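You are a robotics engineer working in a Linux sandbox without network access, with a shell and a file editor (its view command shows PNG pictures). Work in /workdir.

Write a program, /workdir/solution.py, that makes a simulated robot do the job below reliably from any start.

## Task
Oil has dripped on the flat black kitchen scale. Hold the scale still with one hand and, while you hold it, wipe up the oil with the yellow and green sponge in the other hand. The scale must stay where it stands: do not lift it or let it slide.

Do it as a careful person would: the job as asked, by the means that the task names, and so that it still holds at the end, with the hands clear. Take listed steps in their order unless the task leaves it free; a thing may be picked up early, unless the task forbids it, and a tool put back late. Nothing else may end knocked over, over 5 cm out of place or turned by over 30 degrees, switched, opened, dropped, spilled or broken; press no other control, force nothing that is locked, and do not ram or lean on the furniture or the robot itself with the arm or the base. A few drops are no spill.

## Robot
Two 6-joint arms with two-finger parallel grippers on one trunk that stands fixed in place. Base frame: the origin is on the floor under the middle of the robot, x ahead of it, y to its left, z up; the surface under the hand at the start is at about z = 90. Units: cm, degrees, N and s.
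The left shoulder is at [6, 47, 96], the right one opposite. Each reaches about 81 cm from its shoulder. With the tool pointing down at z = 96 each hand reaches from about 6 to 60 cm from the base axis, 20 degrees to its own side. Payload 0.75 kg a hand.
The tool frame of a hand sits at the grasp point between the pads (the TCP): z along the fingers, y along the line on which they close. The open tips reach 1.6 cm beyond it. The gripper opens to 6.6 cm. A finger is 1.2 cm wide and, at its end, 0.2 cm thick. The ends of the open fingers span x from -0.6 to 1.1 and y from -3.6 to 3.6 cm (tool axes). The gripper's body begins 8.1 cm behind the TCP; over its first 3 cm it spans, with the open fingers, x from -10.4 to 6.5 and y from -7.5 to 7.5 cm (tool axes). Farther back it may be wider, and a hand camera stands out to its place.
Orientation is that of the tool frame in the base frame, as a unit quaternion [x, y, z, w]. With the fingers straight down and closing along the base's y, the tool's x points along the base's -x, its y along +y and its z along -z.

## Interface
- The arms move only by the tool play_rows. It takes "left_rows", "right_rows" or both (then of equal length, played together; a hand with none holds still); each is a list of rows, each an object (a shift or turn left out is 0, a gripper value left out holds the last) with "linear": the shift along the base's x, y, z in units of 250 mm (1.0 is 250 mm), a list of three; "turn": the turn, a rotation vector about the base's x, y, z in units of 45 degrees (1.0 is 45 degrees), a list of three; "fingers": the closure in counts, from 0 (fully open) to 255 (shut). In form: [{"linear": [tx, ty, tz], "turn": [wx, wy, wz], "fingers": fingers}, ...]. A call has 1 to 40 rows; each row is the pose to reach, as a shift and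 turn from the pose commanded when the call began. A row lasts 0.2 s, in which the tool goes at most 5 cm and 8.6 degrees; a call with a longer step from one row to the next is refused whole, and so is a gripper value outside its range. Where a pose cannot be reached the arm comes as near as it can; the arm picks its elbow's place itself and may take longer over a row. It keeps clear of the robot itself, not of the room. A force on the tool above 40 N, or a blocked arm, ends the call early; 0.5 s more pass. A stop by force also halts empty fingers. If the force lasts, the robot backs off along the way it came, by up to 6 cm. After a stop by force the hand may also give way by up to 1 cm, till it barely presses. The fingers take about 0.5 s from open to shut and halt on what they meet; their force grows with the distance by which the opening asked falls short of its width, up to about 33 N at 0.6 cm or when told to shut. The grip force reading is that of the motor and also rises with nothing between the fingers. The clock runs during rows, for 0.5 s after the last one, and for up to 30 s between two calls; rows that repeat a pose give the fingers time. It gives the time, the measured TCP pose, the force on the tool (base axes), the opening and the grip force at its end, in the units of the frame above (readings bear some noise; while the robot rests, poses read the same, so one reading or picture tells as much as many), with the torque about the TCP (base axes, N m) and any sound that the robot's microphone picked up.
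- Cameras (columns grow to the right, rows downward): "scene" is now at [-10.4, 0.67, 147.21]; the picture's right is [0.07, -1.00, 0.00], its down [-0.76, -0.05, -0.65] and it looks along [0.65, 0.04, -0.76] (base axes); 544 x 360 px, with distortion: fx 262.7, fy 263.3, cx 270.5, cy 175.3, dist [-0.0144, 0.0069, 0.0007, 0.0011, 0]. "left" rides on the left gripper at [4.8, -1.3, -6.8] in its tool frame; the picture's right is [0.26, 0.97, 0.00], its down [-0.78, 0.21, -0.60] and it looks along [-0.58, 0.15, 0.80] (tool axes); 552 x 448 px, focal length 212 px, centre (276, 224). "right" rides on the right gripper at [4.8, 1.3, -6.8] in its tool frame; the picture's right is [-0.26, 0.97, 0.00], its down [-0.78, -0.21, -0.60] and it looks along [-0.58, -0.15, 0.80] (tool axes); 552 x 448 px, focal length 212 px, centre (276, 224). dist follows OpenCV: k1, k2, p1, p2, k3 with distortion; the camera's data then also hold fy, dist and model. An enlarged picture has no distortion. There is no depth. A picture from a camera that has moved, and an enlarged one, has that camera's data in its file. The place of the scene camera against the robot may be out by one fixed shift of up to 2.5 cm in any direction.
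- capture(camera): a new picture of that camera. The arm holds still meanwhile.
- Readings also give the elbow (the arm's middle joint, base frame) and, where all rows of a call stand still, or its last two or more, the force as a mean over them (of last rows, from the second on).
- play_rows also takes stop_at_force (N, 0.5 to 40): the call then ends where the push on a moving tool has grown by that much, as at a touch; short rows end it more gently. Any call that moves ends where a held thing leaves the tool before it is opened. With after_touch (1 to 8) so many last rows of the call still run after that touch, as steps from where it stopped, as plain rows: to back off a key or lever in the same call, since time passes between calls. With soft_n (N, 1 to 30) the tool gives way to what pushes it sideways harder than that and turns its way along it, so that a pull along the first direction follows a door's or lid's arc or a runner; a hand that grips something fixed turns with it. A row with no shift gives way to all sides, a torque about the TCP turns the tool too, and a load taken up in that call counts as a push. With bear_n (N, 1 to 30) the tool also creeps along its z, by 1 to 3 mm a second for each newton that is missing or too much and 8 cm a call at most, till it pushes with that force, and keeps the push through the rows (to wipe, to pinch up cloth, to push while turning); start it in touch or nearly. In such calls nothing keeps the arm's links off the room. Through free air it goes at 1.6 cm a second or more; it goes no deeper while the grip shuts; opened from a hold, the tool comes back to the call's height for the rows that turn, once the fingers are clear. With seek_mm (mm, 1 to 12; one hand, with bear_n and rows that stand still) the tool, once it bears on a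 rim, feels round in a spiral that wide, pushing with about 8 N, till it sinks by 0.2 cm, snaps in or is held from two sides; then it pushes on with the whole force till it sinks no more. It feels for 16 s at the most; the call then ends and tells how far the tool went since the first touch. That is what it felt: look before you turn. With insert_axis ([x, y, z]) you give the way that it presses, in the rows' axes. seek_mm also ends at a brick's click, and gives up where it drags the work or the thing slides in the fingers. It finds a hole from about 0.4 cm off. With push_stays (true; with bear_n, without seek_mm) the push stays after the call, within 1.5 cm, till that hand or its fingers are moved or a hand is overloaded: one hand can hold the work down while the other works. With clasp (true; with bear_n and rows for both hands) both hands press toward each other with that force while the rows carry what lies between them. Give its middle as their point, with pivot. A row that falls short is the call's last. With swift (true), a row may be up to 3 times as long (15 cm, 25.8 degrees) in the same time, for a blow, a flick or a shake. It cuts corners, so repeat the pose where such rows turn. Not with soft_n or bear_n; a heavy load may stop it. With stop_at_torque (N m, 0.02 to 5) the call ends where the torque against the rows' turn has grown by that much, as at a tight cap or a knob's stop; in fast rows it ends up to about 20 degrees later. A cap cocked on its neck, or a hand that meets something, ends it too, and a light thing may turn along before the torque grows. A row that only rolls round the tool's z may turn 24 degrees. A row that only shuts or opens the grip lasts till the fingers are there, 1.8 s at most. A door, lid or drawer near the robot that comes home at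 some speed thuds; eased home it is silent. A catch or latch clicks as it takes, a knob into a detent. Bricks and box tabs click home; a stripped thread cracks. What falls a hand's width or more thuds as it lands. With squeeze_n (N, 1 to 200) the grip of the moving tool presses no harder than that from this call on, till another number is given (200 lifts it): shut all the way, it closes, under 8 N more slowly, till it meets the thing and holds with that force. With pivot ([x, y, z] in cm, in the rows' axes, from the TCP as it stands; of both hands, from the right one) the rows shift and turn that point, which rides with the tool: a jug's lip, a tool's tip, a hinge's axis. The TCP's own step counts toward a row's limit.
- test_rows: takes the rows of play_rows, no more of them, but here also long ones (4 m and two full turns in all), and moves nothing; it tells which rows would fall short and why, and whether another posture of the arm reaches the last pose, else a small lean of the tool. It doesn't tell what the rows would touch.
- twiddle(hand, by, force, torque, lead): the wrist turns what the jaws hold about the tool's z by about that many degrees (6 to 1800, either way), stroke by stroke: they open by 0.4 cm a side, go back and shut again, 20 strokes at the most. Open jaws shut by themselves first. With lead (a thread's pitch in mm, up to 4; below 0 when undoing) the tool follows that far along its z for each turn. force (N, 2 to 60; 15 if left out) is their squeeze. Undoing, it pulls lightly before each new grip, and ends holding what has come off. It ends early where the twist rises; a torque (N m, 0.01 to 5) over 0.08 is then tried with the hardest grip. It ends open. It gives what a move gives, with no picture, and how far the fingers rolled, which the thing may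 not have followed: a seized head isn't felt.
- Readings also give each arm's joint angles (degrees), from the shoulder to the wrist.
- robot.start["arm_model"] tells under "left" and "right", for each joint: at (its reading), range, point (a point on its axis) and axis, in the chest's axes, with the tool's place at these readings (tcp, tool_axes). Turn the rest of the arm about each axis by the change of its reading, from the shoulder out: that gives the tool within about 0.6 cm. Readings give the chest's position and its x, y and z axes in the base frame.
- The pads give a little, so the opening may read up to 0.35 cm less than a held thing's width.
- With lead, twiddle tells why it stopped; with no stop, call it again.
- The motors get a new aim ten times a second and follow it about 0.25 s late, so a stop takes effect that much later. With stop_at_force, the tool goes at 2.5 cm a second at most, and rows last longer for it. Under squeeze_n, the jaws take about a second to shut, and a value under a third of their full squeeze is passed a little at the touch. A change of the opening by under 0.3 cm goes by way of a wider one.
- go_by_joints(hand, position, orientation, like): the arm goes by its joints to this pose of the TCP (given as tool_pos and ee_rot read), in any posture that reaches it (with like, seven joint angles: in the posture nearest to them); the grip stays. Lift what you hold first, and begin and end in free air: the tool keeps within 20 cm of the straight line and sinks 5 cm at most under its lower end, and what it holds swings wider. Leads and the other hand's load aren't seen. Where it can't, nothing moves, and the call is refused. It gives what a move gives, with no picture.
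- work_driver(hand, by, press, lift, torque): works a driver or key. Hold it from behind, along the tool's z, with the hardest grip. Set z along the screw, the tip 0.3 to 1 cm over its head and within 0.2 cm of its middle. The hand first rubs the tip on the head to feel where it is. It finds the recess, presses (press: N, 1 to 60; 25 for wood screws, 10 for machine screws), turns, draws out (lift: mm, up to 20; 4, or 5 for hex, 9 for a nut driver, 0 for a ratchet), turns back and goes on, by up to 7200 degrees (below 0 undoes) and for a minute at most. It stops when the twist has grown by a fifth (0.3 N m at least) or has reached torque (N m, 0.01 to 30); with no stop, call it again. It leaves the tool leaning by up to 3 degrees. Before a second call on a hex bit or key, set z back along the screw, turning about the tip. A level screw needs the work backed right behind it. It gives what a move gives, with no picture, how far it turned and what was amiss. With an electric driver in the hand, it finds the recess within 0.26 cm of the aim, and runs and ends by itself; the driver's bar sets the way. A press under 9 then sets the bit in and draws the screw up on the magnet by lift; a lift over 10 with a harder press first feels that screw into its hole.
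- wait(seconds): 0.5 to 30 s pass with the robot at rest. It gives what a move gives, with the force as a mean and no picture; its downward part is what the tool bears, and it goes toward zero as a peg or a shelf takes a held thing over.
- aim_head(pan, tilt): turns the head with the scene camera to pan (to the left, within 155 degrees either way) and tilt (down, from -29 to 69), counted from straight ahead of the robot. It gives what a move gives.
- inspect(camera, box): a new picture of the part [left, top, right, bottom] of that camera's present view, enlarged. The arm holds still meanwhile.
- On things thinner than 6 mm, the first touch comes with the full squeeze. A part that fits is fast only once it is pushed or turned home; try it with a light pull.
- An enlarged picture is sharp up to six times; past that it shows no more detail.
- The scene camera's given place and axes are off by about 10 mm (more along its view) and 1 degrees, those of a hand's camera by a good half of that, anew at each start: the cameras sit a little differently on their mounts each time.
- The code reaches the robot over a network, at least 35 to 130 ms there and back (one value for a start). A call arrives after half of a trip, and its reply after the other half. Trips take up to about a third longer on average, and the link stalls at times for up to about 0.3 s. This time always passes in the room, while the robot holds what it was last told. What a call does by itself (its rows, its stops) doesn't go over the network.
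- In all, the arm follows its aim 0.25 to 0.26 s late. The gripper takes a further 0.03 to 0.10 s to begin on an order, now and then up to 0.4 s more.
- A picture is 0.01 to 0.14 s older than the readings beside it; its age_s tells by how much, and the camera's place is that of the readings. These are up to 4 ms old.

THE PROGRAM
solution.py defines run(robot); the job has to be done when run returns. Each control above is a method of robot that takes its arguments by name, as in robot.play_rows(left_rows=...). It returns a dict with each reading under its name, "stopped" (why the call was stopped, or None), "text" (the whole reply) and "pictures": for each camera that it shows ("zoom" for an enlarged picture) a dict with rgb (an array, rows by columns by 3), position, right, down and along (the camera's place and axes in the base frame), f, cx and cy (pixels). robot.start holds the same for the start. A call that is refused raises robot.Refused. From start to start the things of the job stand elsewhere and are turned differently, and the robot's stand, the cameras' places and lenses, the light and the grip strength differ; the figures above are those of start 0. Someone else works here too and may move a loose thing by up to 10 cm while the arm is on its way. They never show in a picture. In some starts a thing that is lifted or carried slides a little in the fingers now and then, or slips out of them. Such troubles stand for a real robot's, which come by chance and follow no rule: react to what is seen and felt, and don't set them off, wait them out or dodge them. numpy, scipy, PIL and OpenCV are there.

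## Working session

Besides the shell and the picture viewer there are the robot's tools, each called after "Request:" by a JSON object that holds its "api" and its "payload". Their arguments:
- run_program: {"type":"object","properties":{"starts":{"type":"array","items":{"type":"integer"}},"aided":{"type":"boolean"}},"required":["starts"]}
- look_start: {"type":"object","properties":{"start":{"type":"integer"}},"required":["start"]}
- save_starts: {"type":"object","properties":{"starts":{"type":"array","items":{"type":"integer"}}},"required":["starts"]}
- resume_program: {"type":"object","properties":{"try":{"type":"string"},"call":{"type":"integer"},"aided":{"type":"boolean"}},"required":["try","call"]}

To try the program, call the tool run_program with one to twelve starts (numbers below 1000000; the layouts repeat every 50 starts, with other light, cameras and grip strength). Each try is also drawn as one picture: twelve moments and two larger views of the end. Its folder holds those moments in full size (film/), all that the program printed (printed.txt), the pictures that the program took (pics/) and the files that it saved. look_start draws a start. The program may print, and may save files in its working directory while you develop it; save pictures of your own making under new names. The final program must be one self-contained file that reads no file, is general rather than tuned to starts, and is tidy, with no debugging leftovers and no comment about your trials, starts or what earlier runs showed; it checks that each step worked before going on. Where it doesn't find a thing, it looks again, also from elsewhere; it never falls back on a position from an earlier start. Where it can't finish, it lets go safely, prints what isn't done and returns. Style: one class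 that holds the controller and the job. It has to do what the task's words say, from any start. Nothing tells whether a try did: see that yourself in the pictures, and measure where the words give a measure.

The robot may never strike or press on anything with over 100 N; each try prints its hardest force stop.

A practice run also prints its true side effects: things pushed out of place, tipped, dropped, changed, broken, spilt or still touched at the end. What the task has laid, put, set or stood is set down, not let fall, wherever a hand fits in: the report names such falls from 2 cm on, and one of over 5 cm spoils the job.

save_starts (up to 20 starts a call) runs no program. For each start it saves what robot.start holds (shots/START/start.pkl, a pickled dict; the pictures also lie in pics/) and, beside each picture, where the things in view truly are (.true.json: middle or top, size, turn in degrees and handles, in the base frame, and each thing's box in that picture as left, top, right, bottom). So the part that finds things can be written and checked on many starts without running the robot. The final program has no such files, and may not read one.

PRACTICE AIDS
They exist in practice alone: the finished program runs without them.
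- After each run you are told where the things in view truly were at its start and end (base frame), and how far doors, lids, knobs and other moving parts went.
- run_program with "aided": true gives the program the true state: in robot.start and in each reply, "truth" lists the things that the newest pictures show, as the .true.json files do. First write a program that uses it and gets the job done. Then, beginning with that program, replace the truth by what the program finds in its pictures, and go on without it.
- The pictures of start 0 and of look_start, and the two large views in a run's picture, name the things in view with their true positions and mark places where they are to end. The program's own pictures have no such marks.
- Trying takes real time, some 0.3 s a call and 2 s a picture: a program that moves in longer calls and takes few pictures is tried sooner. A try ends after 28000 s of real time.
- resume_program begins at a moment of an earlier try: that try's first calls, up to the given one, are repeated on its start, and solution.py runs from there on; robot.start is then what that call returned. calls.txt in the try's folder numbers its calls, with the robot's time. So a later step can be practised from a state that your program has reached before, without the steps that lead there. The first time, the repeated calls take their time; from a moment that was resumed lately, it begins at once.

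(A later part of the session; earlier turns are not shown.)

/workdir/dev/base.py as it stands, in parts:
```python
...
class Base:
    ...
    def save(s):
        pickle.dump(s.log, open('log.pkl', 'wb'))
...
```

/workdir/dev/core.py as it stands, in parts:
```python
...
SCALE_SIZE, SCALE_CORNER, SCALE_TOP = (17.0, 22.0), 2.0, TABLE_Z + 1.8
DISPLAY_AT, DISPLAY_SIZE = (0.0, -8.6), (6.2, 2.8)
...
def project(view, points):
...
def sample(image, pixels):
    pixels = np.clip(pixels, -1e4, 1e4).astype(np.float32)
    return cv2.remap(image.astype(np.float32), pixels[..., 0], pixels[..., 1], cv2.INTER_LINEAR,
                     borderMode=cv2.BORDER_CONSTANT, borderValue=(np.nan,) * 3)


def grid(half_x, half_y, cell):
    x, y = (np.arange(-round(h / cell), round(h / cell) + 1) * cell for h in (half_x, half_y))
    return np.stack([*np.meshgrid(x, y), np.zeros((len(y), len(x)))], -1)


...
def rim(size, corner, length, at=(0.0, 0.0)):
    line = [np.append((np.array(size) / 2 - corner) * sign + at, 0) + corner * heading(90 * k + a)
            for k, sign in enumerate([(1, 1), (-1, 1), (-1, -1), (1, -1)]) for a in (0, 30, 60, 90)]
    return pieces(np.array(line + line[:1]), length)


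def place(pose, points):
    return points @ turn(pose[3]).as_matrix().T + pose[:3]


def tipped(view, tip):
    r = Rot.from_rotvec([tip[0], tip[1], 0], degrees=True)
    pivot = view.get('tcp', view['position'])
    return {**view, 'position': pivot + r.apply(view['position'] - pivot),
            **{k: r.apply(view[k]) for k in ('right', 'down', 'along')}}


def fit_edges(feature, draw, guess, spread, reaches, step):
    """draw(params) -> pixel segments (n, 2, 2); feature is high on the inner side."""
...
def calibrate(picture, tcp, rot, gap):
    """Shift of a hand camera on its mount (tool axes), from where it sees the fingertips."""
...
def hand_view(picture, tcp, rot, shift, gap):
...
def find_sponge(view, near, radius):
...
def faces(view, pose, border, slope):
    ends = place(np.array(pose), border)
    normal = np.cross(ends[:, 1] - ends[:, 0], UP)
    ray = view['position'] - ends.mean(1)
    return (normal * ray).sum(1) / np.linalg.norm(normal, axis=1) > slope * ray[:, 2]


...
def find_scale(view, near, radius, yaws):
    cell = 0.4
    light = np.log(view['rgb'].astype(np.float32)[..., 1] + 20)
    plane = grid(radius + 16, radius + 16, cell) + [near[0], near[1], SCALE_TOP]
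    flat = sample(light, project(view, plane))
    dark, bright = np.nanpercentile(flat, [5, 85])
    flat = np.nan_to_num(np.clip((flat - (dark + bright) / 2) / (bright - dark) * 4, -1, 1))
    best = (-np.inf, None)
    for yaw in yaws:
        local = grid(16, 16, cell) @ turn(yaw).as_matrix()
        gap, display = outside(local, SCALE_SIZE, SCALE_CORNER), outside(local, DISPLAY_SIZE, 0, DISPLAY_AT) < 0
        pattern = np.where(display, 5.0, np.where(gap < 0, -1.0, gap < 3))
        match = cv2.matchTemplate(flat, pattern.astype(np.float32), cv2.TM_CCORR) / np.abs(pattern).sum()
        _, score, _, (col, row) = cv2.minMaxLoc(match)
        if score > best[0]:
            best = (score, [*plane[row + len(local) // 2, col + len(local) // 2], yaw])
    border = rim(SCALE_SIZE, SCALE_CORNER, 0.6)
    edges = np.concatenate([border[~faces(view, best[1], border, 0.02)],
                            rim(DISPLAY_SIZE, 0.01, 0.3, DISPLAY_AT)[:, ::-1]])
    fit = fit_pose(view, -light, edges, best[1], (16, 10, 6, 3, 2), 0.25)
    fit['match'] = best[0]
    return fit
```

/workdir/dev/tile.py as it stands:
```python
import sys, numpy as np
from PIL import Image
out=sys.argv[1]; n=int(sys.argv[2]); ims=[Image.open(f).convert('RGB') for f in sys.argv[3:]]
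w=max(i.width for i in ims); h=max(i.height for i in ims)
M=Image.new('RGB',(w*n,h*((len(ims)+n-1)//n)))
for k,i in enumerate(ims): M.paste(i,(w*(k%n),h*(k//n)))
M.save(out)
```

Request:
{"api": "run_program", "payload": {"starts": [0,2,7,8,11,16,23,29], "aided": true}}

```text
start 0: the program ran to its end; ended at 25 s after 22 calls; force stops 0; side effects: none; picture: runs/007_start0/film.png
truly, at the start (base frame, cm): sponge middle [47.0, -7.9, 91.6]; kitchen scale middle [43.0, 10.0, 90.9], turned -90.0 degrees; kitchen scale tare button middle [34.4, 4.5, 91.9], slid to -0.0 (shut 0.0, open 0.2); probe thermometer middle [58.0, -87.1, 90.9], turned -90.0 degrees; spatula with a wooden handle middle [73.5, -68.5, 90.6], turned -178.0 degrees
truly, at the end (base frame, cm): sponge middle [47.0, -7.9, 91.6]; kitchen scale middle [43.0, 10.0, 90.9], turned -90.0 degrees; kitchen scale tare button middle [34.4, 4.5, 91.9], slid to -0.0 (shut 0.0, open 0.2); jug of lye solution middle [64.0, 35.0, 97.2], turned 110.0 degrees; cordless stick blender middle [67.5, -33.5, 108.5], turned -90.0 degrees; splash goggles middle [56.6, 54.1, 91.9], turned -87.0 degrees; lab beaker middle [80.0, 15.2, 94.7], turned -90.0 degrees
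truly, parts that move: kitchen scale tare button slides from 0 (shut) to 2 (open) mm: -0 at the start, -0 to -0 on the way, -0 at the end
apart left t 2.6 at [ 28.08  32.88 110.09] err [ 0.08 -0.12  0.09] [0.   0.92 0.23] F [8.8, -7.1, 7.7] gap 6.6 0.0 None []
apart right t 2.6 at [ 27.99 -39.72 109.81] err [-0.01  0.28 -0.19] [-0.92  0.8   0.  ] F [1.2, 0.1, -7.0] gap 6.6 0.2 None []
hover right t 8.1 at [ 47.03  -8.46 101.87] err [ 0.03 -0.56 -0.13] [ 0.62  1.22 -0.14] F [-18.4, -10.4, -3.9] gap 6.6 0.0 None []
hover right t 9.1 at [ 46.82  -7.82 102.08] err [-0.18  0.08  0.08] [0.43 0.04 0.63] F [-17.1, -11.1, -3.7] gap 6.6 0.0 None []
[30.8, 31.4, 0.0, 61.7, 41.2, 74.8, -77.6]
hover right t 10.4 at [47.15 -7.8  97.02] err [0.15 0.1  0.52] [-0.26 -0.58 -0.2 ] F [1.9, -0.1, 4.8] gap 6.6 0.1 None []
hover right t 11.4 at [46.81 -7.74 96.41] err [-0.19  0.16 -0.09] [ 0.22  0.1  -0.04] F [1.6, 0.9, 5.9] gap 6.6 0.0 None []
[31.0, 33.0, 0.0, 69.8, 43.2, 67.1, -83.8]
up right t 12.8 at [ 47.15  -7.72 103.05] err [ 0.15  0.18 -1.95] [-0.56  1.73 -0.17] F [-6.6, -2.8, -7.1] gap 6.6 0.1 None []
apart right t 16.8 at [ 28.53 -39.98 111.87] err [0.53 0.02 1.87] [-1.72  0.34  2.06] F [11.2, 4.1, 5.4] gap 6.6 0.0 None []
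via left t 19.0 at [ 32.73  25.31 108.17] err [-0.27  0.31  0.17] [ 1.14 -0.65 -0.33] F [-8.8, 8.1, -5.9] gap 0.0 22.6 None []
hover left t 21.8 at [ 39.11  16.9  102.28] err [ 0.11 -0.1   0.28] [ 0.76 -0.59  0.06] F [0.8, -0.8, 6.0] gap 0.0 22.2 None []
hover left t 22.8 at [ 38.97  16.91 101.84] err [-0.03 -0.09 -0.16] [-0.31 -0.08  0.4 ] F [2.0, -1.6, 5.9] gap 0.0 22.5 None []
[32.2, 3.0, 0.0, 100.4, 28.0, 56.7, 121.2]
hover left t 24.0 at [38.89 17.09 96.06] err [-0.11  0.09  0.06] [-0.14  0.02  0.12] F [0.5, -0.5, 5.9] gap 0.0 23.1 None []
hover left t 25.0 at [38.91 17.11 95.78] err [-0.09  0.11 -0.22] [0.07 0.27 0.06] F [-7.1, 4.2, 1.8] gap 0.0 22.3 None []
[32.1, 6.6, 0.0, 107.7, 32.1, 47.9, 114.0]

start 2: the program ran to its end; ended at 22 s after 22 calls; force stops 0; side effects: none; picture: runs/007_start2/film.png
truly, at the start (base frame, cm): sponge middle [46.9, -18.8, 91.6]; kitchen scale middle [42.0, 3.3, 90.9], turned -40.0 degrees; probe thermometer middle [58.0, -92.1, 90.9], turned -90.0 degrees; jug of lye solution middle [64.0, 30.0, 97.2], turned 110.0 degrees
truly, at the end (base frame, cm): sponge middle [46.9, -18.8, 91.6]; kitchen scale middle [42.0, 3.3, 90.9], turned -40.0 degrees; kitchen scale tare button middle [40.7, -6.8, 91.9], slid to -0.0 (shut 0.0, open 0.2); jug of lye solution middle [64.0, 30.0, 97.2], turned 110.0 degrees; cordless stick blender middle [67.5, -38.5, 108.5], turned -90.0 degrees; lab beaker middle [80.0, 10.2, 94.7], turned -90.0 degrees; splash goggles middle [56.6, 49.1, 91.9], turned -87.0 degrees
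truly, parts that move: kitchen scale tare button slides from 0 (shut) to 2 (open) mm: -0 at the start, -0 to -0 on the way, -0 at the end
apart left t 2.8 at [ 28.2   32.96 110.22] err [ 0.2  -0.04  0.22] [-0.11  0.69  0.  ] F [11.3, -7.3, 5.1] gap 6.6 0.0 None []
apart right t 2.8 at [ 27.68 -40.13 110.1 ] err [-0.32 -0.13  0.1 ] [-0.57  0.11  0.11] F [-6.1, -3.3, -9.8] gap 6.6 0.0 None []
hover right t 6.7 at [ 46.84 -18.97 101.64] err [-0.06 -0.17 -0.36] [-0.51  0.18 -0.34] F [-10.1, -10.1, -2.9] gap 6.6 0.0 None []
hover right t 7.6 at [ 47.02 -18.74 101.93] err [ 0.12  0.06 -0.07] [-0.22 -0.17 -0.13] F [-11.8, -11.7, -5.9] gap 6.6 0.0 None []
[43.6, 14.4, 0.0, 84.0, -25.8, 64.1, 58.4]
hover right t 8.8 at [ 47.02 -18.58  97.06] err [0.12 0.22 0.56] [ 0.09 -0.45 -0.05] F [2.6, 2.1, 7.0] gap 6.6 0.2 None []
hover right t 9.8 at [ 46.78 -18.66  96.33] err [-0.12  0.14 -0.17] [0.22 0.02 0.46] F [3.4, 5.1, 5.1] gap 6.6 0.1 None []
[43.6, 16.4, 0.0, 92.0, -27.9, 54.7, 63.2]
up right t 11.2 at [ 47.02 -18.87 102.93] err [ 0.12 -0.07 -2.07] [-1.77  1.81 -0.11] F [-0.8, -0.2, -9.1] gap 6.6 0.1 None []
apart right t 13.8 at [ 28.3  -39.88 112.22] err [0.3  0.12 2.22] [ 1.83 -0.92 -1.15] F [10.1, 5.2, 7.4] gap 6.6 0.0 None []
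via left t 15.9 at [ 32.69  25.34 108.43] err [-0.31  0.34  0.43] [ 0.92 -0.73 -0.08] F [-10.3, 7.7, -6.4] gap 0.0 24.0 None []
hover left t 18.6 at [ 38.23  10.26 101.97] err [ 0.23 -0.04 -0.03] [ 0.85 -0.66  0.09] F [0.3, 1.5, 5.8] gap 0.0 23.8 None []
hover left t 19.6 at [ 37.93  10.1  101.7 ] err [-0.07 -0.2  -0.3 ] [-0.2   0.44  0.42] F [2.6, -3.0, 4.6] gap 0.0 24.2 None []
[41.2, 9.3, 0.0, 92.3, 24.3, 54.9, 131.7]
hover left t 20.8 at [37.9  10.45 96.22] err [-0.1   0.15  0.22] [ 0.06 -0.19 -0.07] F [0.1, -1.2, 6.8] gap 0.0 23.9 None []
hover left t 21.8 at [37.94 10.44 95.92] err [-0.06  0.14 -0.08] [ 0.2  -0.02 -0.11] F [-4.6, 4.4, 2.6] gap 0.0 24.4 None []
[41.0, 12.0, 0.0, 99.9, 27.6, 45.7, 125.4]

start 7: the program ran to its end; ended at 23 s after 22 calls; force stops 0; side effects: none; picture: runs/007_start7/film.png
truly, at the start (base frame, cm): sponge middle [41.4, -10.7, 91.6]; kitchen scale middle [42.8, 7.0, 90.9], turned 168.0 degrees; kitchen scale tare button middle [39.3, 16.6, 91.9], slid to -0.0 (shut 0.0, open 0.2); jug of lye solution middle [64.0, 30.0, 97.2], turned 110.0 degrees; splash goggles middle [56.6, 49.1, 91.9], turned -87.0 degrees
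truly, at the end (base frame, cm): sponge middle [41.4, -10.7, 91.6]; kitchen scale middle [42.8, 7.0, 90.9], turned 168.0 degrees; kitchen scale tare button middle [39.3, 16.6, 91.9], slid to -0.0 (shut 0.0, open 0.2); jug of lye solution middle [64.0, 30.0, 97.2], turned 110.0 degrees; splash goggles middle [56.6, 49.1, 91.9], turned -87.0 degrees; cordless stick blender middle [67.5, -38.5, 108.5], turned -90.0 degrees; lab beaker middle [80.0, 10.2, 94.7], turned -90.0 degrees
truly, parts that move: kitchen scale tare button slides from 0 (shut) to 2 (open) mm: -0 at the start, -0 to -0 on the way, -0 at the end
apart left t 2.6 at [ 28.34  32.77 110.12] err [ 0.34 -0.23  0.12] [-0.11  0.34  0.23] F [9.5, -7.8, 6.3] gap 6.59 0.1 None []
apart right t 2.6 at [ 28.27 -39.83 110.32] err [0.27 0.17 0.32] [ 0.46  0.46 -0.23] F [10.5, 4.4, 6.2] gap 6.59 0.1 None []
hover right t 7.1 at [ 40.87 -11.45 101.67] err [-0.53 -0.75 -0.33] [-0.33 -0.1   0.22] F [-8.1, -13.7, -1.7] gap 6.59 0.0 None []
hover right t 8.1 at [ 41.46 -10.48 102.08] err [0.06 0.22 0.08] [ 0.06 -0.34  0.49] F [-8.8, -14.1, -4.0] gap 6.59 0.1 None []
[58.3, 13.4, 0.0, 90.1, -41.2, 56.5, 71.9]
hover right t 9.4 at [ 41.5  -10.43  96.93] err [0.1  0.27 0.43] [ 0.35 -0.34 -0.26] F [-0.8, 2.5, 6.2] gap 6.59 0.2 None []
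hover right t 10.4 at [ 41.45 -10.57  96.54] err [0.05 0.13 0.04] [ 0.19 -0.09 -0.2 ] F [-0.5, 1.8, 5.6] gap 6.59 0.0 None []
[58.2, 16.7, 0.0, 96.2, -45.8, 50.1, 80.3]
up right t 11.9 at [ 41.47 -10.6  102.6 ] err [ 0.07  0.1  -2.4 ] [-2.4   1.44  0.05] F [0.2, -0.1, -9.4] gap 6.59 0.0 None []
apart right t 14.7 at [ 27.94 -40.13 111.86] err [-0.06 -0.13  1.86] [ 1.37  0.   -1.49] F [0.9, 2.5, -8.4] gap 6.59 0.0 None []
via left t 16.9 at [ 32.51  25.38 108.16] err [-0.49  0.38  0.16] [ 0.62 -0.61 -0.44] F [-10.2, 8.8, -9.0] gap 0.0 22.7 None []
hover left t 19.8 at [ 39.26  14.03 102.31] err [0.46 0.03 0.31] [ 0.9  -0.63  0.5 ] F [2.9, -0.7, 6.7] gap 0.0 23.4 None []
hover left t 20.8 at [ 38.66  13.83 101.67] err [-0.14 -0.17 -0.33] [ 0.07  0.56 -0.12] F [4.8, -3.8, 5.8] gap 0.0 22.6 None []
[36.3, 6.2, 0.0, 96.4, 26.4, 56.5, 125.7]
hover left t 22.1 at [38.62 13.96 96.44] err [-0.18 -0.04  0.44] [-0.41 -0.08  0.15] F [1.7, -2.3, 6.9] gap 0.0 22.6 None []
hover left t 23.1 at [38.77 13.94 96.03] err [-0.03 -0.06  0.03] [-0.19 -0.31 -0.13] F [1.7, -1.5, 6.7] gap 0.0 23.2 None []
[36.2, 9.1, 0.0, 103.9, 30.3, 46.6, 118.8]

start 8: the program ran to its end; ended at 24 s after 22 calls; force stops 0; side effects: none; picture: runs/007_start8/film.png
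truly, at the start (base frame, cm): sponge middle [37.6, -24.1, 91.6]; kitchen scale middle [44.5, 0.1, 90.9], turned -121.0 degrees; kitchen scale tare button middle [34.3, -0.2, 91.9], slid to -0.0 (shut 0.0, open 0.2); jug of lye solution middle [64.0, 25.0, 97.2], turned 110.0 degrees; cordless stick blender middle [67.5, -43.5, 108.5], turned -90.0 degrees
truly, at the end (base frame, cm): sponge middle [37.6, -24.1, 91.6]; kitchen scale middle [44.5, 0.1, 90.9], turned -121.0 degrees; kitchen scale tare button middle [34.3, -0.2, 91.9], slid to -0.0 (shut 0.0, open 0.2); jug of lye solution middle [64.0, 25.0, 97.2], turned 110.0 degrees; cordless stick blender middle [67.5, -43.5, 108.5], turned -90.0 degrees; lab beaker middle [80.0, 5.2, 94.7], turned -90.0 degrees; splash goggles middle [56.6, 44.1, 91.9], turned -87.0 degrees; saucepan of soap batter middle [68.5, -36.5, 96.3], turned -90.0 degrees
truly, parts that move: kitchen scale tare button slides from 0 (shut) to 2 (open) mm: -0 at the start, -0 to -0 on the way, -0 at the end
apart left t 2.4 at [ 28.29  32.86 110.44] err [ 0.29 -0.14  0.44] [-0.34  0.34  0.23] F [9.6, -7.6, 6.3] gap 6.59 0.0 None []
apart right t 2.4 at [ 28.11 -40.1  110.45] err [ 0.11 -0.1   0.45] [ 0.46  0.57 -0.11] F [11.6, 4.8, 9.1] gap 6.59 0.0 None []
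hover right t 7.5 at [ 37.07 -24.42 101.77] err [-0.53 -0.32 -0.23] [ 0.31  1.21 -0.14] F [-14.5, -5.0, -4.8] gap 6.59 0.0 None []
hover right t 8.5 at [ 37.52 -24.09 102.08] err [-0.08  0.01  0.08] [0.68 0.25 0.36] F [-13.1, -6.0, -4.1] gap 6.59 0.1 None []
[21.5, -0.8, 0.0, 104.0, 31.2, 70.0, -81.7]
hover right t 9.7 at [ 37.95 -24.04  96.93] err [0.35 0.06 0.43] [-0.28 -0.9   0.14] F [2.9, -0.4, 7.7] gap 6.59 0.0 None []
hover right t 10.7 at [ 37.61 -24.05  96.43] err [ 0.01  0.05 -0.07] [-0.05 -0.28  0.06] F [3.6, 1.2, 7.3] gap 6.59 0.0 None []
[22.0, 2.4, 0.0, 111.1, 32.8, 60.5, -87.0]
up right t 12.1 at [ 37.63 -23.83 103.25] err [ 0.03  0.27 -1.75] [-0.55  2.28  0.16] F [-1.0, -0.8, -10.0] gap 6.59 0.0 None []
apart right t 15.7 at [ 28.27 -39.89 110.82] err [0.27 0.11 0.82] [-2.41  0.92  1.6 ] F [2.2, 0.9, -9.4] gap 6.59 0.0 None []
via left t 17.9 at [ 32.4   25.36 108.19] err [-0.6   0.36  0.19] [ 0.73 -0.57 -0.48] F [-9.6, 9.8, -8.0] gap 0.0 24.0 None []
hover left t 20.6 at [ 40.66   7.32 101.53] err [ 0.16  0.22 -0.47] [1.36 0.04 0.32] F [-11.8, 12.4, -2.2] gap 0.0 24.0 None []
hover left t 21.6 at [ 40.61   7.1  101.7 ] err [ 0.11  0.   -0.3 ] [0.51 0.32 0.38] F [-7.8, 8.2, -2.3] gap 0.0 23.8 None []
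[42.1, 17.1, 0.0, 81.0, 22.1, 58.1, 134.8]
hover left t 22.8 at [40.57  6.81 96.76] err [ 0.07 -0.29  0.76] [-1.1  -0.71 -0.37] F [3.4, -1.5, 6.6] gap 0.0 23.6 None []
hover left t 23.8 at [40.54  6.99 96.15] err [ 0.04 -0.11  0.15] [-0.46 -0.37  0.06] F [1.6, -2.4, 4.4] gap 0.0 23.7 None []
[42.1, 19.1, 0.0, 89.1, 26.2, 47.9, 128.4]

start 11: the program ran to its end; ended at 23 s after 22 calls; force stops 0; side effects: none; picture: runs/007_start11/film.png
truly, at the start (base frame, cm): sponge middle [33.8, -22.9, 91.6]; kitchen scale middle [42.0, 11.1, 90.9], turned -6.0 degrees; kitchen scale tare button middle [46.5, 2.0, 91.9], slid to -0.0 (shut 0.0, open 0.2)
truly, at the end (base frame, cm): sponge middle [33.8, -22.9, 91.6]; kitchen scale middle [42.0, 11.1, 90.9], turned -6.0 degrees; kitchen scale tare button middle [46.5, 2.0, 91.9], slid to -0.0 (shut 0.0, open 0.2); jug of lye solution middle [64.0, 35.0, 97.2], turned 110.0 degrees; splash goggles middle [56.6, 54.1, 91.9], turned -87.0 degrees; cordless stick blender middle [67.5, -33.5, 108.5], turned -90.0 degrees; lab beaker middle [80.0, 15.2, 94.7], turned -90.0 degrees
truly, parts that move: kitchen scale tare button slides from 0 (shut) to 2 (open) mm: -0 at the start, -0 to -0 on the way, -0 at the end
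apart left t 2.6 at [ 28.35  32.75 110.15] err [ 0.35 -0.25  0.15] [-0.23  0.11  0.11] F [11.1, -8.8, 6.3] gap 6.6 0.1 None []
apart right t 2.6 at [ 28.28 -39.89 110.28] err [0.28 0.11 0.28] [0.69 0.23 0.  ] F [7.7, 3.8, 2.9] gap 6.6 0.0 None []
hover right t 7.0 at [ 33.44 -23.23 102.47] err [-0.36 -0.33  0.47] [ 0.89 -0.01  0.04] F [1.3, -1.1, 7.2] gap 6.6 0.1 None []
hover right t 8.0 at [ 33.65 -23.02 101.55] err [-0.15 -0.12 -0.45] [-0.37  0.43  0.31] F [-6.4, -6.4, -1.8] gap 6.6 0.1 None []
[35.8, -20.1, 0.0, 129.0, 18.2, 31.9, -26.6]
hover right t 9.3 at [ 33.92 -22.72  96.92] err [0.12 0.18 0.42] [ 0.03 -0.53 -0.21] F [0.9, 0.1, 7.1] gap 6.6 0.1 None []
hover right t 10.3 at [ 33.66 -22.72  96.44] err [-0.14  0.18 -0.06] [0.22 0.03 0.33] F [0.3, 0.5, 6.4] gap 6.6 0.0 None []
[36.2, -15.3, 0.0, 135.8, 27.9, 20.4, -36.8]
up right t 11.8 at [ 33.97 -23.12 103.79] err [ 0.17 -0.22 -1.21] [-0.87  1.25 -0.39] F [1.6, 0.3, -8.2] gap 6.6 0.1 None []
apart right t 14.7 at [ 27.95 -39.76 111.09] err [-0.05  0.24  1.09] [-0.23 -1.26  0.8 ] F [-7.0, -2.1, -9.6] gap 6.6 0.1 None []
via left t 16.9 at [ 32.48  25.48 108.28] err [-0.52  0.48  0.28] [ 0.84 -0.52 -0.33] F [-10.0, 9.0, -8.2] gap 0.0 20.7 None []
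hover left t 19.7 at [ 38.14  17.86 102.45] err [ 0.14 -0.24  0.45] [ 0.61 -0.83 -0.12] F [1.5, -1.6, 6.4] gap 0.0 21.5 None []
hover left t 20.7 at [ 38.04  18.07 101.89] err [ 0.04 -0.03 -0.11] [-0.25  0.2   0.49] F [1.4, -1.8, 7.3] gap 0.0 20.7 None []
[31.5, 0.5, 0.0, 103.3, 28.5, 56.9, 120.2]
hover left t 22.1 at [37.96 18.2  96.02] err [-0.04  0.1   0.02] [-0.04 -0.16  0.34] F [1.4, -0.4, 7.0] gap 0.0 20.9 None []
hover left t 23.1 at [37.89 18.25 95.64] err [-0.11  0.15 -0.36] [0.41 0.5  0.16] F [-10.1, 6.0, -0.4] gap 0.0 21.5 None []
[31.4, 4.3, 0.0, 111.0, 32.5, 47.6, 113.0]

start 16: the program ran to its end; ended at 27 s after 22 calls; force stops 0; side effects: none; picture: runs/007_start16/film.png
truly, at the start (base frame, cm): sponge middle [45.8, -24.6, 91.6]; kitchen scale middle [43.1, -1.0, 90.9], turned -150.0 degrees; kitchen scale tare button middle [34.0, 3.7, 91.9], slid to -0.0 (shut 0.0, open 0.2); cordless stick blender middle [67.5, -43.5, 108.5], turned -90.0 degrees; jug of lye solution middle [64.0, 25.0, 97.2], turned 110.0 degrees; saucepan of soap batter middle [68.5, -36.4, 96.3], turned -90.0 degrees
truly, at the end (base frame, cm): sponge middle [45.8, -24.6, 91.6]; kitchen scale middle [43.1, -1.0, 90.9], turned -150.0 degrees; kitchen scale tare button middle [34.0, 3.7, 91.9], slid to -0.0 (shut 0.0, open 0.2); jug of lye solution middle [64.0, 25.0, 97.2], turned 110.0 degrees; cordless stick blender middle [67.5, -43.5, 108.5], turned -90.0 degrees; splash goggles middle [56.6, 44.1, 91.9], turned -87.0 degrees; lab beaker middle [80.0, 5.2, 94.7], turned -90.0 degrees
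truly, parts that move: kitchen scale tare button slides from 0 (shut) to 2 (open) mm: -0 at the start, -0 to -0 on the way, -0 at the end
apart left t 2.4 at [ 28.29  32.83 110.23] err [ 0.29 -0.17  0.23] [-0.46  0.46  0.11] F [10.9, -8.4, 6.2] gap 6.6 0.1 None []
apart right t 2.4 at [ 28.3  -39.83 110.2 ] err [0.3  0.17 0.2 ] [-0.11  0.11 -0.23] F [10.9, 5.7, 6.2] gap 6.6 0.1 None []
hover right t 8.8 at [ 45.34 -25.1  101.77] err [-0.46 -0.5  -0.23] [-0.25  1.54 -0.07] F [-18.1, -6.3, -6.4] gap 6.6 0.0 None []
hover right t 9.8 at [ 45.7  -24.53 102.02] err [-0.1   0.07  0.02] [0.09 0.46 0.39] F [-17.0, -6.3, -5.0] gap 6.6 0.1 None []
[17.2, 23.5, 0.0, 70.0, 29.1, 95.0, -105.1]
hover right t 11.2 at [ 46.14 -24.48  96.97] err [0.34 0.12 0.47] [ 0.25 -0.67  0.27] F [3.8, 0.8, 6.4] gap 6.6 0.1 None []
hover right t 12.2 at [ 45.7  -24.6   96.18] err [-0.1   0.   -0.32] [-0.07  0.08  0.06] F [6.5, 0.5, 4.7] gap 6.6 0.1 None []
[17.2, 25.0, 0.0, 78.8, 28.9, 85.5, -109.8]
up right t 13.8 at [ 45.89 -24.49 103.24] err [ 0.09  0.11 -1.76] [-0.89  1.99  0.18] F [-1.5, 0.9, -8.8] gap 6.6 0.1 None []
apart right t 18.2 at [ 28.29 -39.87 111.72] err [0.29 0.13 1.72] [-2.75  1.03  1.26] F [10.7, 2.3, 6.2] gap 6.6 0.0 None []
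via left t 20.5 at [ 32.6   25.39 108.27] err [-0.4   0.39  0.27] [ 0.77 -0.67  0.03] F [-9.5, 10.6, -6.0] gap 0.0 22.3 None []
hover left t 23.3 at [ 39.12   6.02 101.77] err [ 0.02  0.02 -0.23] [ 1.38 -0.03  0.08] F [-10.3, 11.0, -2.4] gap 0.0 23.2 None []
hover left t 24.4 at [ 39.27   5.67 101.93] err [ 0.17 -0.33 -0.07] [-0.23 -0.04  0.22] F [4.2, -4.4, 6.0] gap 0.0 23.1 None []
[44.5, 16.6, 0.0, 81.5, 21.8, 56.6, 136.6]
hover left t 25.7 at [38.93  6.11 96.59] err [-0.17  0.11  0.59] [-0.45 -0.28 -0.23] F [1.5, -1.0, 7.1] gap 0.0 23.3 None []
hover left t 26.8 at [39.02  6.12 95.82] err [-0.08  0.12 -0.18] [ 0.1   0.25 -0.03] F [-2.9, 3.2, 4.2] gap 0.0 22.6 None []
[44.3, 18.7, 0.0, 90.2, 25.1, 47.1, 131.0]

start 23: the program ran to its end; ended at 22 s after 22 calls; force stops 0; side effects: none; picture: runs/007_start23/film.png
truly, at the start (base frame, cm): sponge middle [42.4, -19.8, 91.6]; kitchen scale middle [49.1, 10.5, 90.9], turned 60.0 degrees; kitchen scale tare button middle [59.3, 11.0, 91.9], slid to -0.0 (shut 0.0, open 0.2); probe thermometer middle [63.0, -87.1, 90.9], turned -90.0 degrees
truly, at the end (base frame, cm): sponge middle [42.4, -19.8, 91.6]; kitchen scale middle [49.1, 10.5, 90.9], turned 60.0 degrees; kitchen scale tare button middle [59.3, 11.0, 91.9], slid to -0.0 (shut 0.0, open 0.2); jug of lye solution middle [69.0, 35.0, 97.2], turned 110.0 degrees; splash goggles middle [61.6, 54.1, 91.9], turned -87.0 degrees; lab beaker middle [85.0, 15.2, 94.7], turned -90.0 degrees; cordless stick blender middle [72.5, -33.5, 108.5], turned -90.0 degrees
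truly, parts that move: kitchen scale tare button slides from 0 (shut) to 2 (open) mm: -0 at the start, -0 to -0 on the way, -0 at the end
apart left t 2.8 at [ 28.32  32.83 110.31] err [ 0.32 -0.17  0.31] [-0.23  0.23  0.  ] F [9.6, -6.4, 4.6] gap 6.59 0.0 None []
apart right t 2.8 at [ 28.07 -39.89 109.78] err [ 0.07  0.11 -0.22] [-0.8   0.34  0.23] F [-3.1, -1.6, -9.7] gap 6.59 0.0 None []
hover right t 6.7 at [ 41.86 -20.09 102.17] err [-0.54 -0.29  0.17] [-0.73 -0.19 -0.31] F [-8.7, -11.8, -2.3] gap 6.59 0.1 None []
hover right t 7.7 at [ 42.43 -19.82 102.04] err [ 0.03 -0.02  0.04] [ 0.03 -0.11 -0.02] F [-10.7, -11.1, -1.8] gap 6.59 0.1 None []
[51.7, 5.3, 0.0, 101.0, -43.4, 58.9, 79.7]
hover right t 8.9 at [ 42.61 -19.57  97.07] err [0.21 0.23 0.57] [ 0.58 -0.41  0.08] F [0.1, 2.2, 6.7] gap 6.59 0.0 None []
hover right t 9.9 at [ 42.47 -19.74  96.46] err [ 0.07  0.06 -0.04] [ 0.14 -0.01  0.02] F [0.9, 1.5, 6.4] gap 6.59 0.1 None []
[51.7, 9.2, 0.0, 107.2, -48.3, 51.7, 88.5]
up right t 11.3 at [ 42.5  -19.77 102.92] err [ 0.1   0.03 -2.08] [-1.85  1.39  0.07] F [0.8, 0.1, -9.9] gap 6.59 0.0 None []
apart right t 13.7 at [ 28.32 -39.84 111.08] err [0.32 0.16 1.08] [ 0.92  0.23 -1.49] F [1.6, 1.2, -8.0] gap 6.59 0.1 None []
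via left t 15.9 at [ 32.68  25.28 108.18] err [-0.32  0.28  0.18] [ 0.69 -0.46  0.03] F [-8.6, 7.7, -6.8] gap 0.0 23.2 None []
hover left t 18.6 at [ 45.09  17.38 102.13] err [-0.01 -0.12  0.13] [ 0.77 -0.68 -0.25] F [1.5, -0.5, 6.6] gap 0.0 23.2 None []
hover left t 19.6 at [ 45.16  17.45 102.05] err [ 0.06 -0.05  0.05] [ 0.18 -0.02  0.48] F [1.5, -0.2, 6.0] gap 0.0 23.5 None []
[27.3, 12.5, 0.0, 87.1, 28.0, 62.6, 118.6]
hover left t 20.9 at [45.05 17.55 95.99] err [-0.05  0.05 -0.01] [-0.01  0.34  0.03] F [2.6, -1.5, 5.7] gap 0.0 24.2 None []
hover left t 21.8 at [45.19 17.49 95.95] err [ 0.09 -0.01 -0.05] [-0.3  -0.22 -0.07] F [2.8, -1.1, 6.0] gap 0.0 23.4 None []
[27.0, 15.5, 0.0, 95.0, 32.1, 53.3, 111.0]

start 29: the program ran to its end; ended at 25 s after 22 calls; force stops 0; side effects: none; picture: runs/007_start29/film.png
truly, at the start (base frame, cm): sponge middle [27.2, -22.3, 91.6]; kitchen scale middle [41.6, -0.4, 90.9], turned -51.0 degrees; kitchen scale tare button middle [38.5, -10.1, 91.9], slid to -0.0 (shut 0.0, open 0.2); cordless stick blender middle [67.5, -43.5, 108.5], turned -90.0 degrees; saucepan of soap batter middle [68.5, -36.5, 96.3], turned -90.0 degrees; jug of lye solution middle [64.0, 25.0, 97.2], turned 110.0 degrees
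truly, at the end (base frame, cm): sponge middle [27.2, -22.3, 91.6]; kitchen scale middle [41.6, -0.4, 90.9], turned -51.0 degrees; kitchen scale tare button middle [38.5, -10.1, 91.9], slid to -0.0 (shut 0.0, open 0.2); jug of lye solution middle [64.0, 25.0, 97.2], turned 110.0 degrees; cordless stick blender middle [67.5, -43.5, 108.5], turned -90.0 degrees; splash goggles middle [56.6, 44.1, 91.9], turned -87.0 degrees; lab beaker middle [80.0, 5.2, 94.7], turned -90.0 degrees; saucepan of soap batter middle [68.5, -36.5, 96.3], turned -90.0 degrees
truly, parts that move: kitchen scale tare button slides from 0 (shut) to 2 (open) mm: -0 at the start, -0 to -0 on the way, -0 at the end
apart left t 2.6 at [ 28.31  32.88 110.59] err [ 0.31 -0.12  0.59] [-0.46  0.34  0.11] F [10.1, -7.7, 8.1] gap 6.59 0.0 None []
apart right t 2.6 at [ 28.46 -39.79 110.37] err [0.46 0.21 0.37] [0.23 0.34 0.11] F [12.2, 5.6, 7.8] gap 6.59 0.1 None []
hover right t 7.6 at [ 26.64 -22.63 102.45] err [-0.56 -0.33  0.45] [ 1.07 -0.03 -0.31] F [0.8, -1.3, 7.4] gap 6.59 0.2 None []
hover right t 8.7 at [ 26.8  -22.45 101.43] err [-0.4  -0.15 -0.57] [-0.02  0.93  0.26] F [-9.9, -7.3, -4.3] gap 6.59 0.0 None []
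[37.5, -20.3, 0.0, 124.7, 24.4, 55.6, -52.0]
hover right t 10.0 at [ 27.61 -22.12  97.01] err [0.41 0.18 0.51] [-0.14 -0.85  0.37] F [2.1, -0.6, 7.6] gap 6.59 0.0 None []
hover right t 11.1 at [ 27.19 -22.26  96.34] err [-0.01  0.04 -0.16] [ 0.31  0.06 -0.05] F [1.6, 2.6, 6.1] gap 6.59 0.0 None []
[37.7, -16.4, 0.0, 131.7, 28.3, 44.7, -58.1]
up right t 12.6 at [ 27.2  -22.44 103.68] err [ 0.   -0.14 -1.32] [-1.13  1.75  0.11] F [-0.1, 2.4, -8.8] gap 6.59 0.1 None []
apart right t 15.8 at [ 27.9  -39.88 111.08] err [-0.1   0.12  1.08] [-1.49 -1.15  0.69] F [-10.5, -2.7, -11.8] gap 6.59 0.0 None []
via left t 18.1 at [ 32.58  25.36 107.89] err [-0.42  0.36 -0.11] [ 0.75 -0.31 -0.23] F [-10.0, 9.2, -8.4] gap 0.0 24.0 None []
hover left t 20.9 at [ 37.67   6.85 101.85] err [ 0.07  0.25 -0.15] [ 1.63 -0.15  0.47] F [-8.4, 10.5, -2.9] gap 0.0 24.0 None []
hover left t 21.9 at [ 37.61   6.19 102.2 ] err [ 0.01 -0.41  0.2 ] [-0.57 -0.05  0.3 ] F [0.9, -2.5, 6.4] gap 0.0 24.8 None []
[45.5, 13.5, 0.0, 85.6, 21.6, 55.1, 137.5]
hover left t 23.3 at [37.57  6.61 96.4 ] err [-0.03  0.01  0.4 ] [-0.27 -0.53  0.02] F [2.2, -3.7, 7.4] gap 0.0 24.3 None []
hover left t 24.4 at [37.55  6.71 95.67] err [-0.05  0.11 -0.33] [0.34 0.37 0.03] F [-7.7, 5.8, 0.5] gap 0.0 24.3 None []
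[45.1, 16.3, 0.0, 94.1, 25.1, 45.8, 131.3]
```

```bash
cd /workdir; cat > dev/ev1.py <<'E'
import sys, glob, pickle, time; sys.path.insert(0,'dev')
from core import *
from PIL import Image
np.set_printoptions(precision=2, suppress=True, linewidth=200)
def draw(im, segs, col=(255,0,0)):
    im=np.ascontiguousarray(np.nan_to_num(im).astype(np.uint8))
    for a,b in segs: 
        m=(a+b)/2
        if np.all(abs(m)<2000): cv2.circle(im,(int(round(m[0])),int(round(m[1]))),0,col,-1)
    out=np.zeros((448,552,3),np.uint8); out[:im.shape[0],:im.shape[1]]=im
    return out
def show(f): return draw(f['view']['rgb'],project(f['view'],place(f['pose'],f['edges'])))
def S(f): return f"{f['pose']} tip {f['tip']} sc {f['score']:.2f} seen {f['seen']:.2f} m {f.get('match',0):.2f}"
for d in sorted(glob.glob('runs/007_*')):
    L=pickle.load(open(d+'/log.pkl','rb')); last={}; tiles=[]; shift={}; print(d); t0=time.time()
    for tag,r in L:
        last={**last,**r}
        if tag=='scene':
            v=r['pictures']['scene']; T={t['name']:t for t in r['truth']}
            sc=find_scale(v,(44,5),22,range(0,360,5)); sp=find_sponge(v,(40,-15),28)
            print(' true',T['kitchen scale']['centre'],T['kitchen scale']['yaw'],T['sponge']['centre']); print(' scene',S(sc)); print(' scene',S(sp))
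        if tag in('zoom',):
            f=find_scale(r['pictures']['zoom'],sc['pose'],4,sc['pose'][3]+np.arange(-8,9,4)); print(' zoom ',S(f)); tiles.append(show(f))
        if tag in('calL','calR'):
            h='left' if tag=='calL' else 'right'
            tcp=np.array(last[h+'_tool_pos']); rot=Rot.from_quat(last[h+'_ee_rot'])
            shift[h],s=calibrate(r['pictures'][h],tcp,rot,6.6); print(' cal',h,shift[h],round(s,2),end='')
        if tag in('sponge','scale'):
            h='left' if tag=='scale' else 'right'
            tcp=np.array(last[h+'_tool_pos']); rot=Rot.from_quat(last[h+'_ee_rot'])
            v=hand_view(r['pictures'][h],tcp,rot,shift[h],last[h+'_finger_gap'])
            f=find_sponge(v,sp['pose'],14) if tag=='sponge' else find_scale(v,sc['pose'],6,sc['pose'][3]+np.arange(-12,13,4))
            print(' '+tag,S(f)); tiles.append(show(f))
        if tag=='zoom2': tiles.append(draw(r['pictures']['zoom']['rgb'],[]))
    Image.fromarray(np.vstack([np.hstack(tiles[:3]),np.hstack(tiles[3:6])])).save(d+'/ev.png')
E
time python3 dev/ev1.py
```

```text
runs/007_start0Traceback (most recent call last):
  File "/workdir/dev/ev1.py", line 20, in <module>
    sc=find_scale(v,(44,5),22,range(0,360,5)); sp=find_sponge(v,(40,-15),28)
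  File "/workdir/dev/core.py", line 197, in find_scale
    match = cv2.matchTemplate(flat, pattern.astype(np.float32), cv2.TM_CCORR) / np.abs(pattern).sum()
            ~~~~~~~~~~~~~~~~~^^^^^^^^^^^^^^^^^^^^^^^^^^^^^^^^^^^^^^^^^^^^^^^^
cv2.error: OpenCV(4.12.0) /io/opencv/modules/imgproc/src/templmatch.cpp:1168: error: (-215:Assertion failed) (depth == CV_8U || depth == CV_32F) && type == _templ.type() && _img.dims() <= 2 in function 'matchTemplate'


real	0m0.335s
user	0m0.423s
sys	0m0.063s
```

View /workdir/runs/007_start11/ev.png

```text
The path /workdir/runs/007_start11/ev.png does not exist. Please provide a valid path.
```

```bash
cd /workdir; sed -i 's/(bright - dark) \* 4, -1, 1))$/(bright - dark) * 4, -1, 1)).astype(np.float32)/' dev/core.py; time python3 dev/ev1.py
```

```text
runs/007_start0
 true [43.0, 10.0, 90.9] -90.0 [47.0, -7.9, 91.6]
 scene [ 45.01   9.62  91.98 270.11] tip [ 0.23 -0.23] sc 1.00 seen 1.00 m 0.83
 scene [ 47.76  -8.54  94.44 101.21] tip [ 0.12 -0.06] sc 1.00 seen 1.00 m 0.00
 cal left [-0.81 -0.24  0.29] 1.0 cal right [ 0.25 -0.32 -0.28] 1.0 zoom  [ 44.41   9.79  92.12 269.98] tip [ 0.45 -0.  ] sc 0.81 seen 1.00 m 0.82
 sponge [ 47.12  -8.59  93.82 101.93] tip [-1.56  0.91] sc 1.00 seen 0.63 m 0.00
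 sponge [ 46.95  -8.12  93.5  101.53] tip [-0.01  1.62] sc 0.95 seen 0.96 m 0.00
 scale [ 42.63   9.95  91.32 269.4 ] tip [-1.73  0.11] sc 0.89 seen 0.66 m 0.48
 scale [ 42.34   9.59  92.85 272.43] tip [ 2.84 11.23] sc 0.40 seen 0.54 m 0.31
runs/007_start11
 true [42.0, 11.1, 90.9] -6.0 [33.8, -22.9, 91.6]
 scene [ 43.09  11.42  91.27 353.69] tip [-0.09 -1.08] sc 1.00 seen 1.00 m 0.80
 scene [ 32.91 -22.44  93.17  49.69] tip [-0.22 -0.2 ] sc 1.00 seen 1.00 m 0.00
 cal left [-0.16 -0.28 -0.25] 0.94 cal right [-0.06  0.38 -0.55] 1.0 zoom  [ 43.77  11.27  90.91 353.65] tip [-0.43 -1.2 ] sc 0.77 seen 1.00 m 0.79
 sponge [ 33.74 -23.39  93.55  49.07] tip [ 0.23 -1.77] sc 1.00 seen 0.66 m 0.00
 sponge [ 33.92 -23.2   93.29  48.62] tip [ 0.74 -2.16] sc 0.99 seen 0.96 m 0.00
 scale [ 41.     9.84  92.34 357.21] tip [-4.65  3.93] sc 0.83 seen 0.65 m 0.59
 scale [ 41.91  11.22  91.48 354.  ] tip [0.07 1.08] sc 0.98 seen 0.26 m 0.31
runs/007_start16
 true [43.1, -1.0, 90.9] -150.0 [45.8, -24.6, 91.6]
 scene [ 43.08   0.81  93.8  211.32] tip [ 1.   -0.12] sc 1.00 seen 1.00 m 0.71
 scene [ 45.69 -23.78  95.6  124.67] tip [0.09 0.33] sc 1.00 seen 1.00 m 0.00
 cal left [ 0.87 -0.14 -0.35] 1.0 cal right [-1.08 -0.22  0.69] 1.0 zoom  [ 43.41   0.8   93.87 211.58] tip [ 1.04 -0.23] sc 0.77 seen 1.00 m 0.67Traceback (most recent call last):
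  File "/workdir/dev/ev1.py", line 33, in <module>
    print(' '+tag,S(f)); tiles.append(show(f))
                  ~^^^
  File "/workdir/dev/ev1.py", line 13, in S
    def S(f): return f"{f['pose']} tip {f['tip']} sc {f['score']:.2f} seen {f['seen']:.2f} m {f.get('match',0):.2f}"
                        ~^^^^^^^^
TypeError: 'NoneType' object is not subscriptable

real	0m2.933s
user	0m3.050s
sys	0m0.044s
```

View /workdir/runs/007_start11/ev.png

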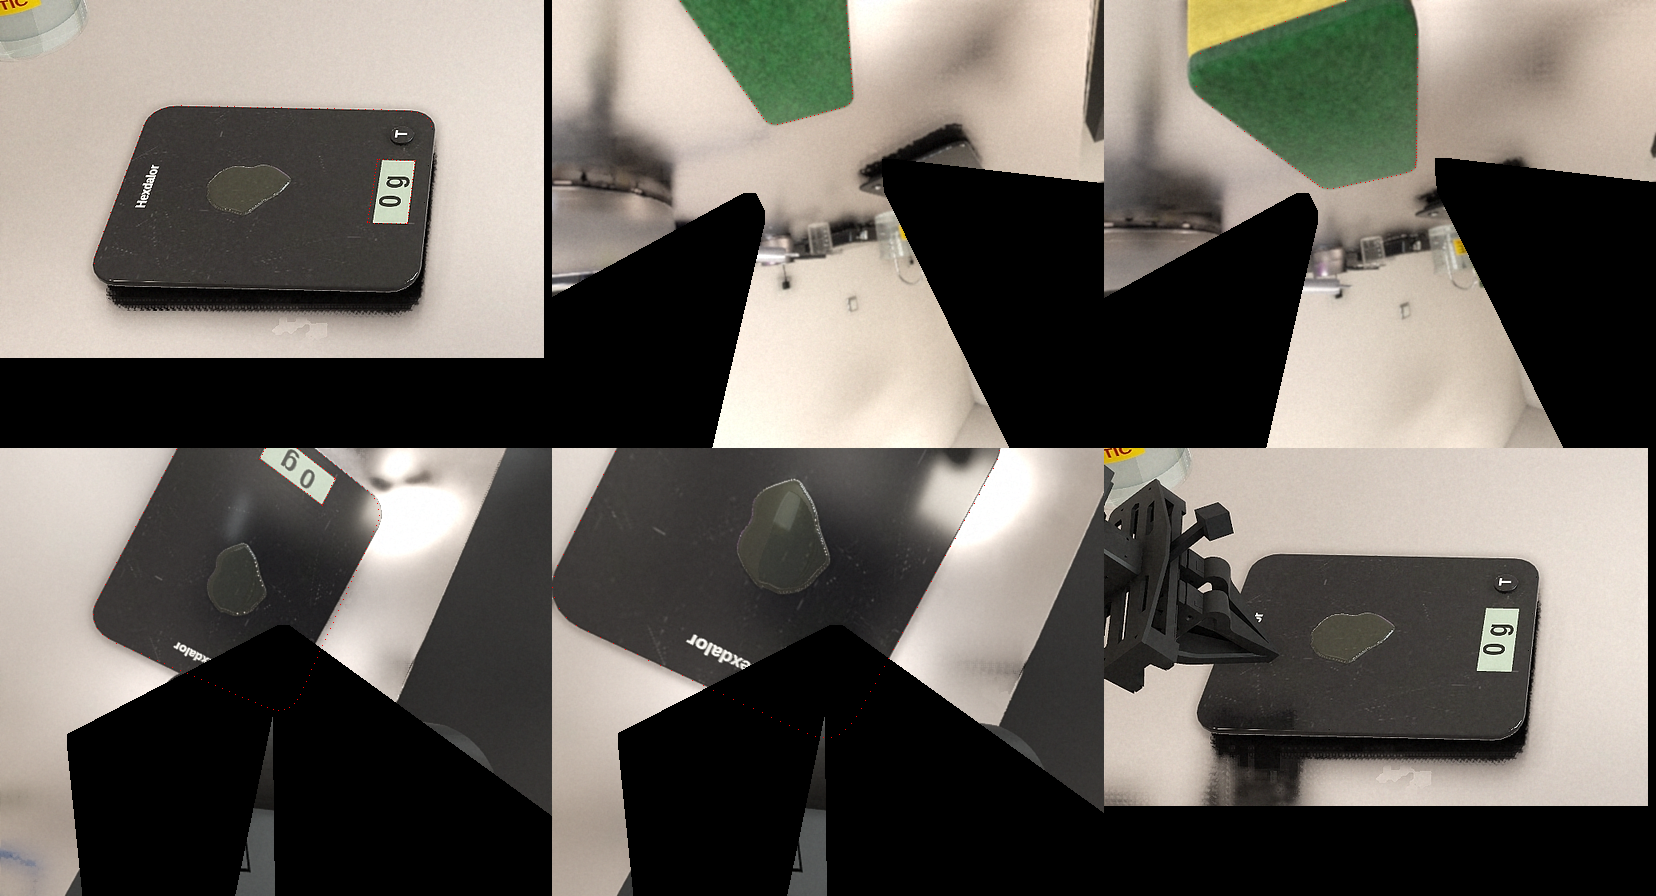

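```bash
cd /workdir; cat > dev/ev2.py <<'E'
import sys, glob, pickle, time; sys.path.insert(0,'dev')
from core import *
import core
from PIL import Image
np.set_printoptions(precision=2, suppress=True, linewidth=200)
tiles=[]
for d in sorted(glob.glob('runs/007_*')):
    L=dict((t,r) for t,r in pickle.load(open(d+'/log.pkl','rb'))[::-1])
    sc=find_scale(L['scene']['pictures']['scene'],(44,5),22,range(0,360,5))
    v=L['zoom']['pictures']['zoom']
    f=find_scale(v,sc['pose'],4,sc['pose'][3]+np.arange(-8,9,4))
    light=np.log(v['rgb'].astype(np.float32)[...,1]+20)
    keep=~faces(v,f['pose'],rim(SCALE_SIZE,2,0.6),0.02)
    base=rim(SCALE_SIZE,2,0.6)[keep]; dsp=rim(DISPLAY_SIZE,0.01,0.3)[:,::-1]
    def dr(p): return project(tipped(v,p[4:6]),place(p,np.concatenate([base,dsp*[p[6],p[7],1]+[p[8],p[9],0]])))
    p,s,_=fit_edges(-light,dr,[*f['pose'],*f['tip'],1,1,0,-8.6],np.array([3,3,2,10,1,1,.2,.2,1,1]),(6,4,2,2),0.25)
    print(d,p[6]*6.2,p[7]*2.8,p[8:],s)
    g=grid(10,12.5,0.06)[::-1]
    tiles.append(np.nan_to_num(sample(v['rgb'],project(tipped(v,p[4:6]),place(p,g)))).astype(np.uint8))
Image.fromarray(np.vstack([np.hstack(tiles[:4]),np.hstack(tiles[4:8])])).save('dev/t.png')
E
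python3 dev/ev2.py; python3 dev/tile.py dev/t2.png 3 $(ls runs/007_start16/pics/*right.png | tail -3)
```

```text
runs/007_start0 6.055351495763474 2.4146615694400944 [-0.02 -8.32] 1.0
runs/007_start11 6.02299008826271 2.4058985125800585 [ 0.14 -8.55] 1.0
runs/007_start16 6.089286523618093 2.4584082570042933 [-0.15 -8.52] 1.0
runs/007_start2 6.0341241077983 2.429645296864969 [ 0.14 -8.48] 1.0
runs/007_start23 6.090504205758934 2.656286426076065 [ 0.17 -8.65] 0.9782608695652174
runs/007_start29 6.070282312733474 2.458157903759115 [ 0.13 -8.47] 1.0
runs/007_start7 5.95744810776046 2.48301393296877 [-0.36 -8.72] 1.0
runs/007_start8 6.012399694495017 2.4052154777718604 [-0.1  -8.44] 1.0
```

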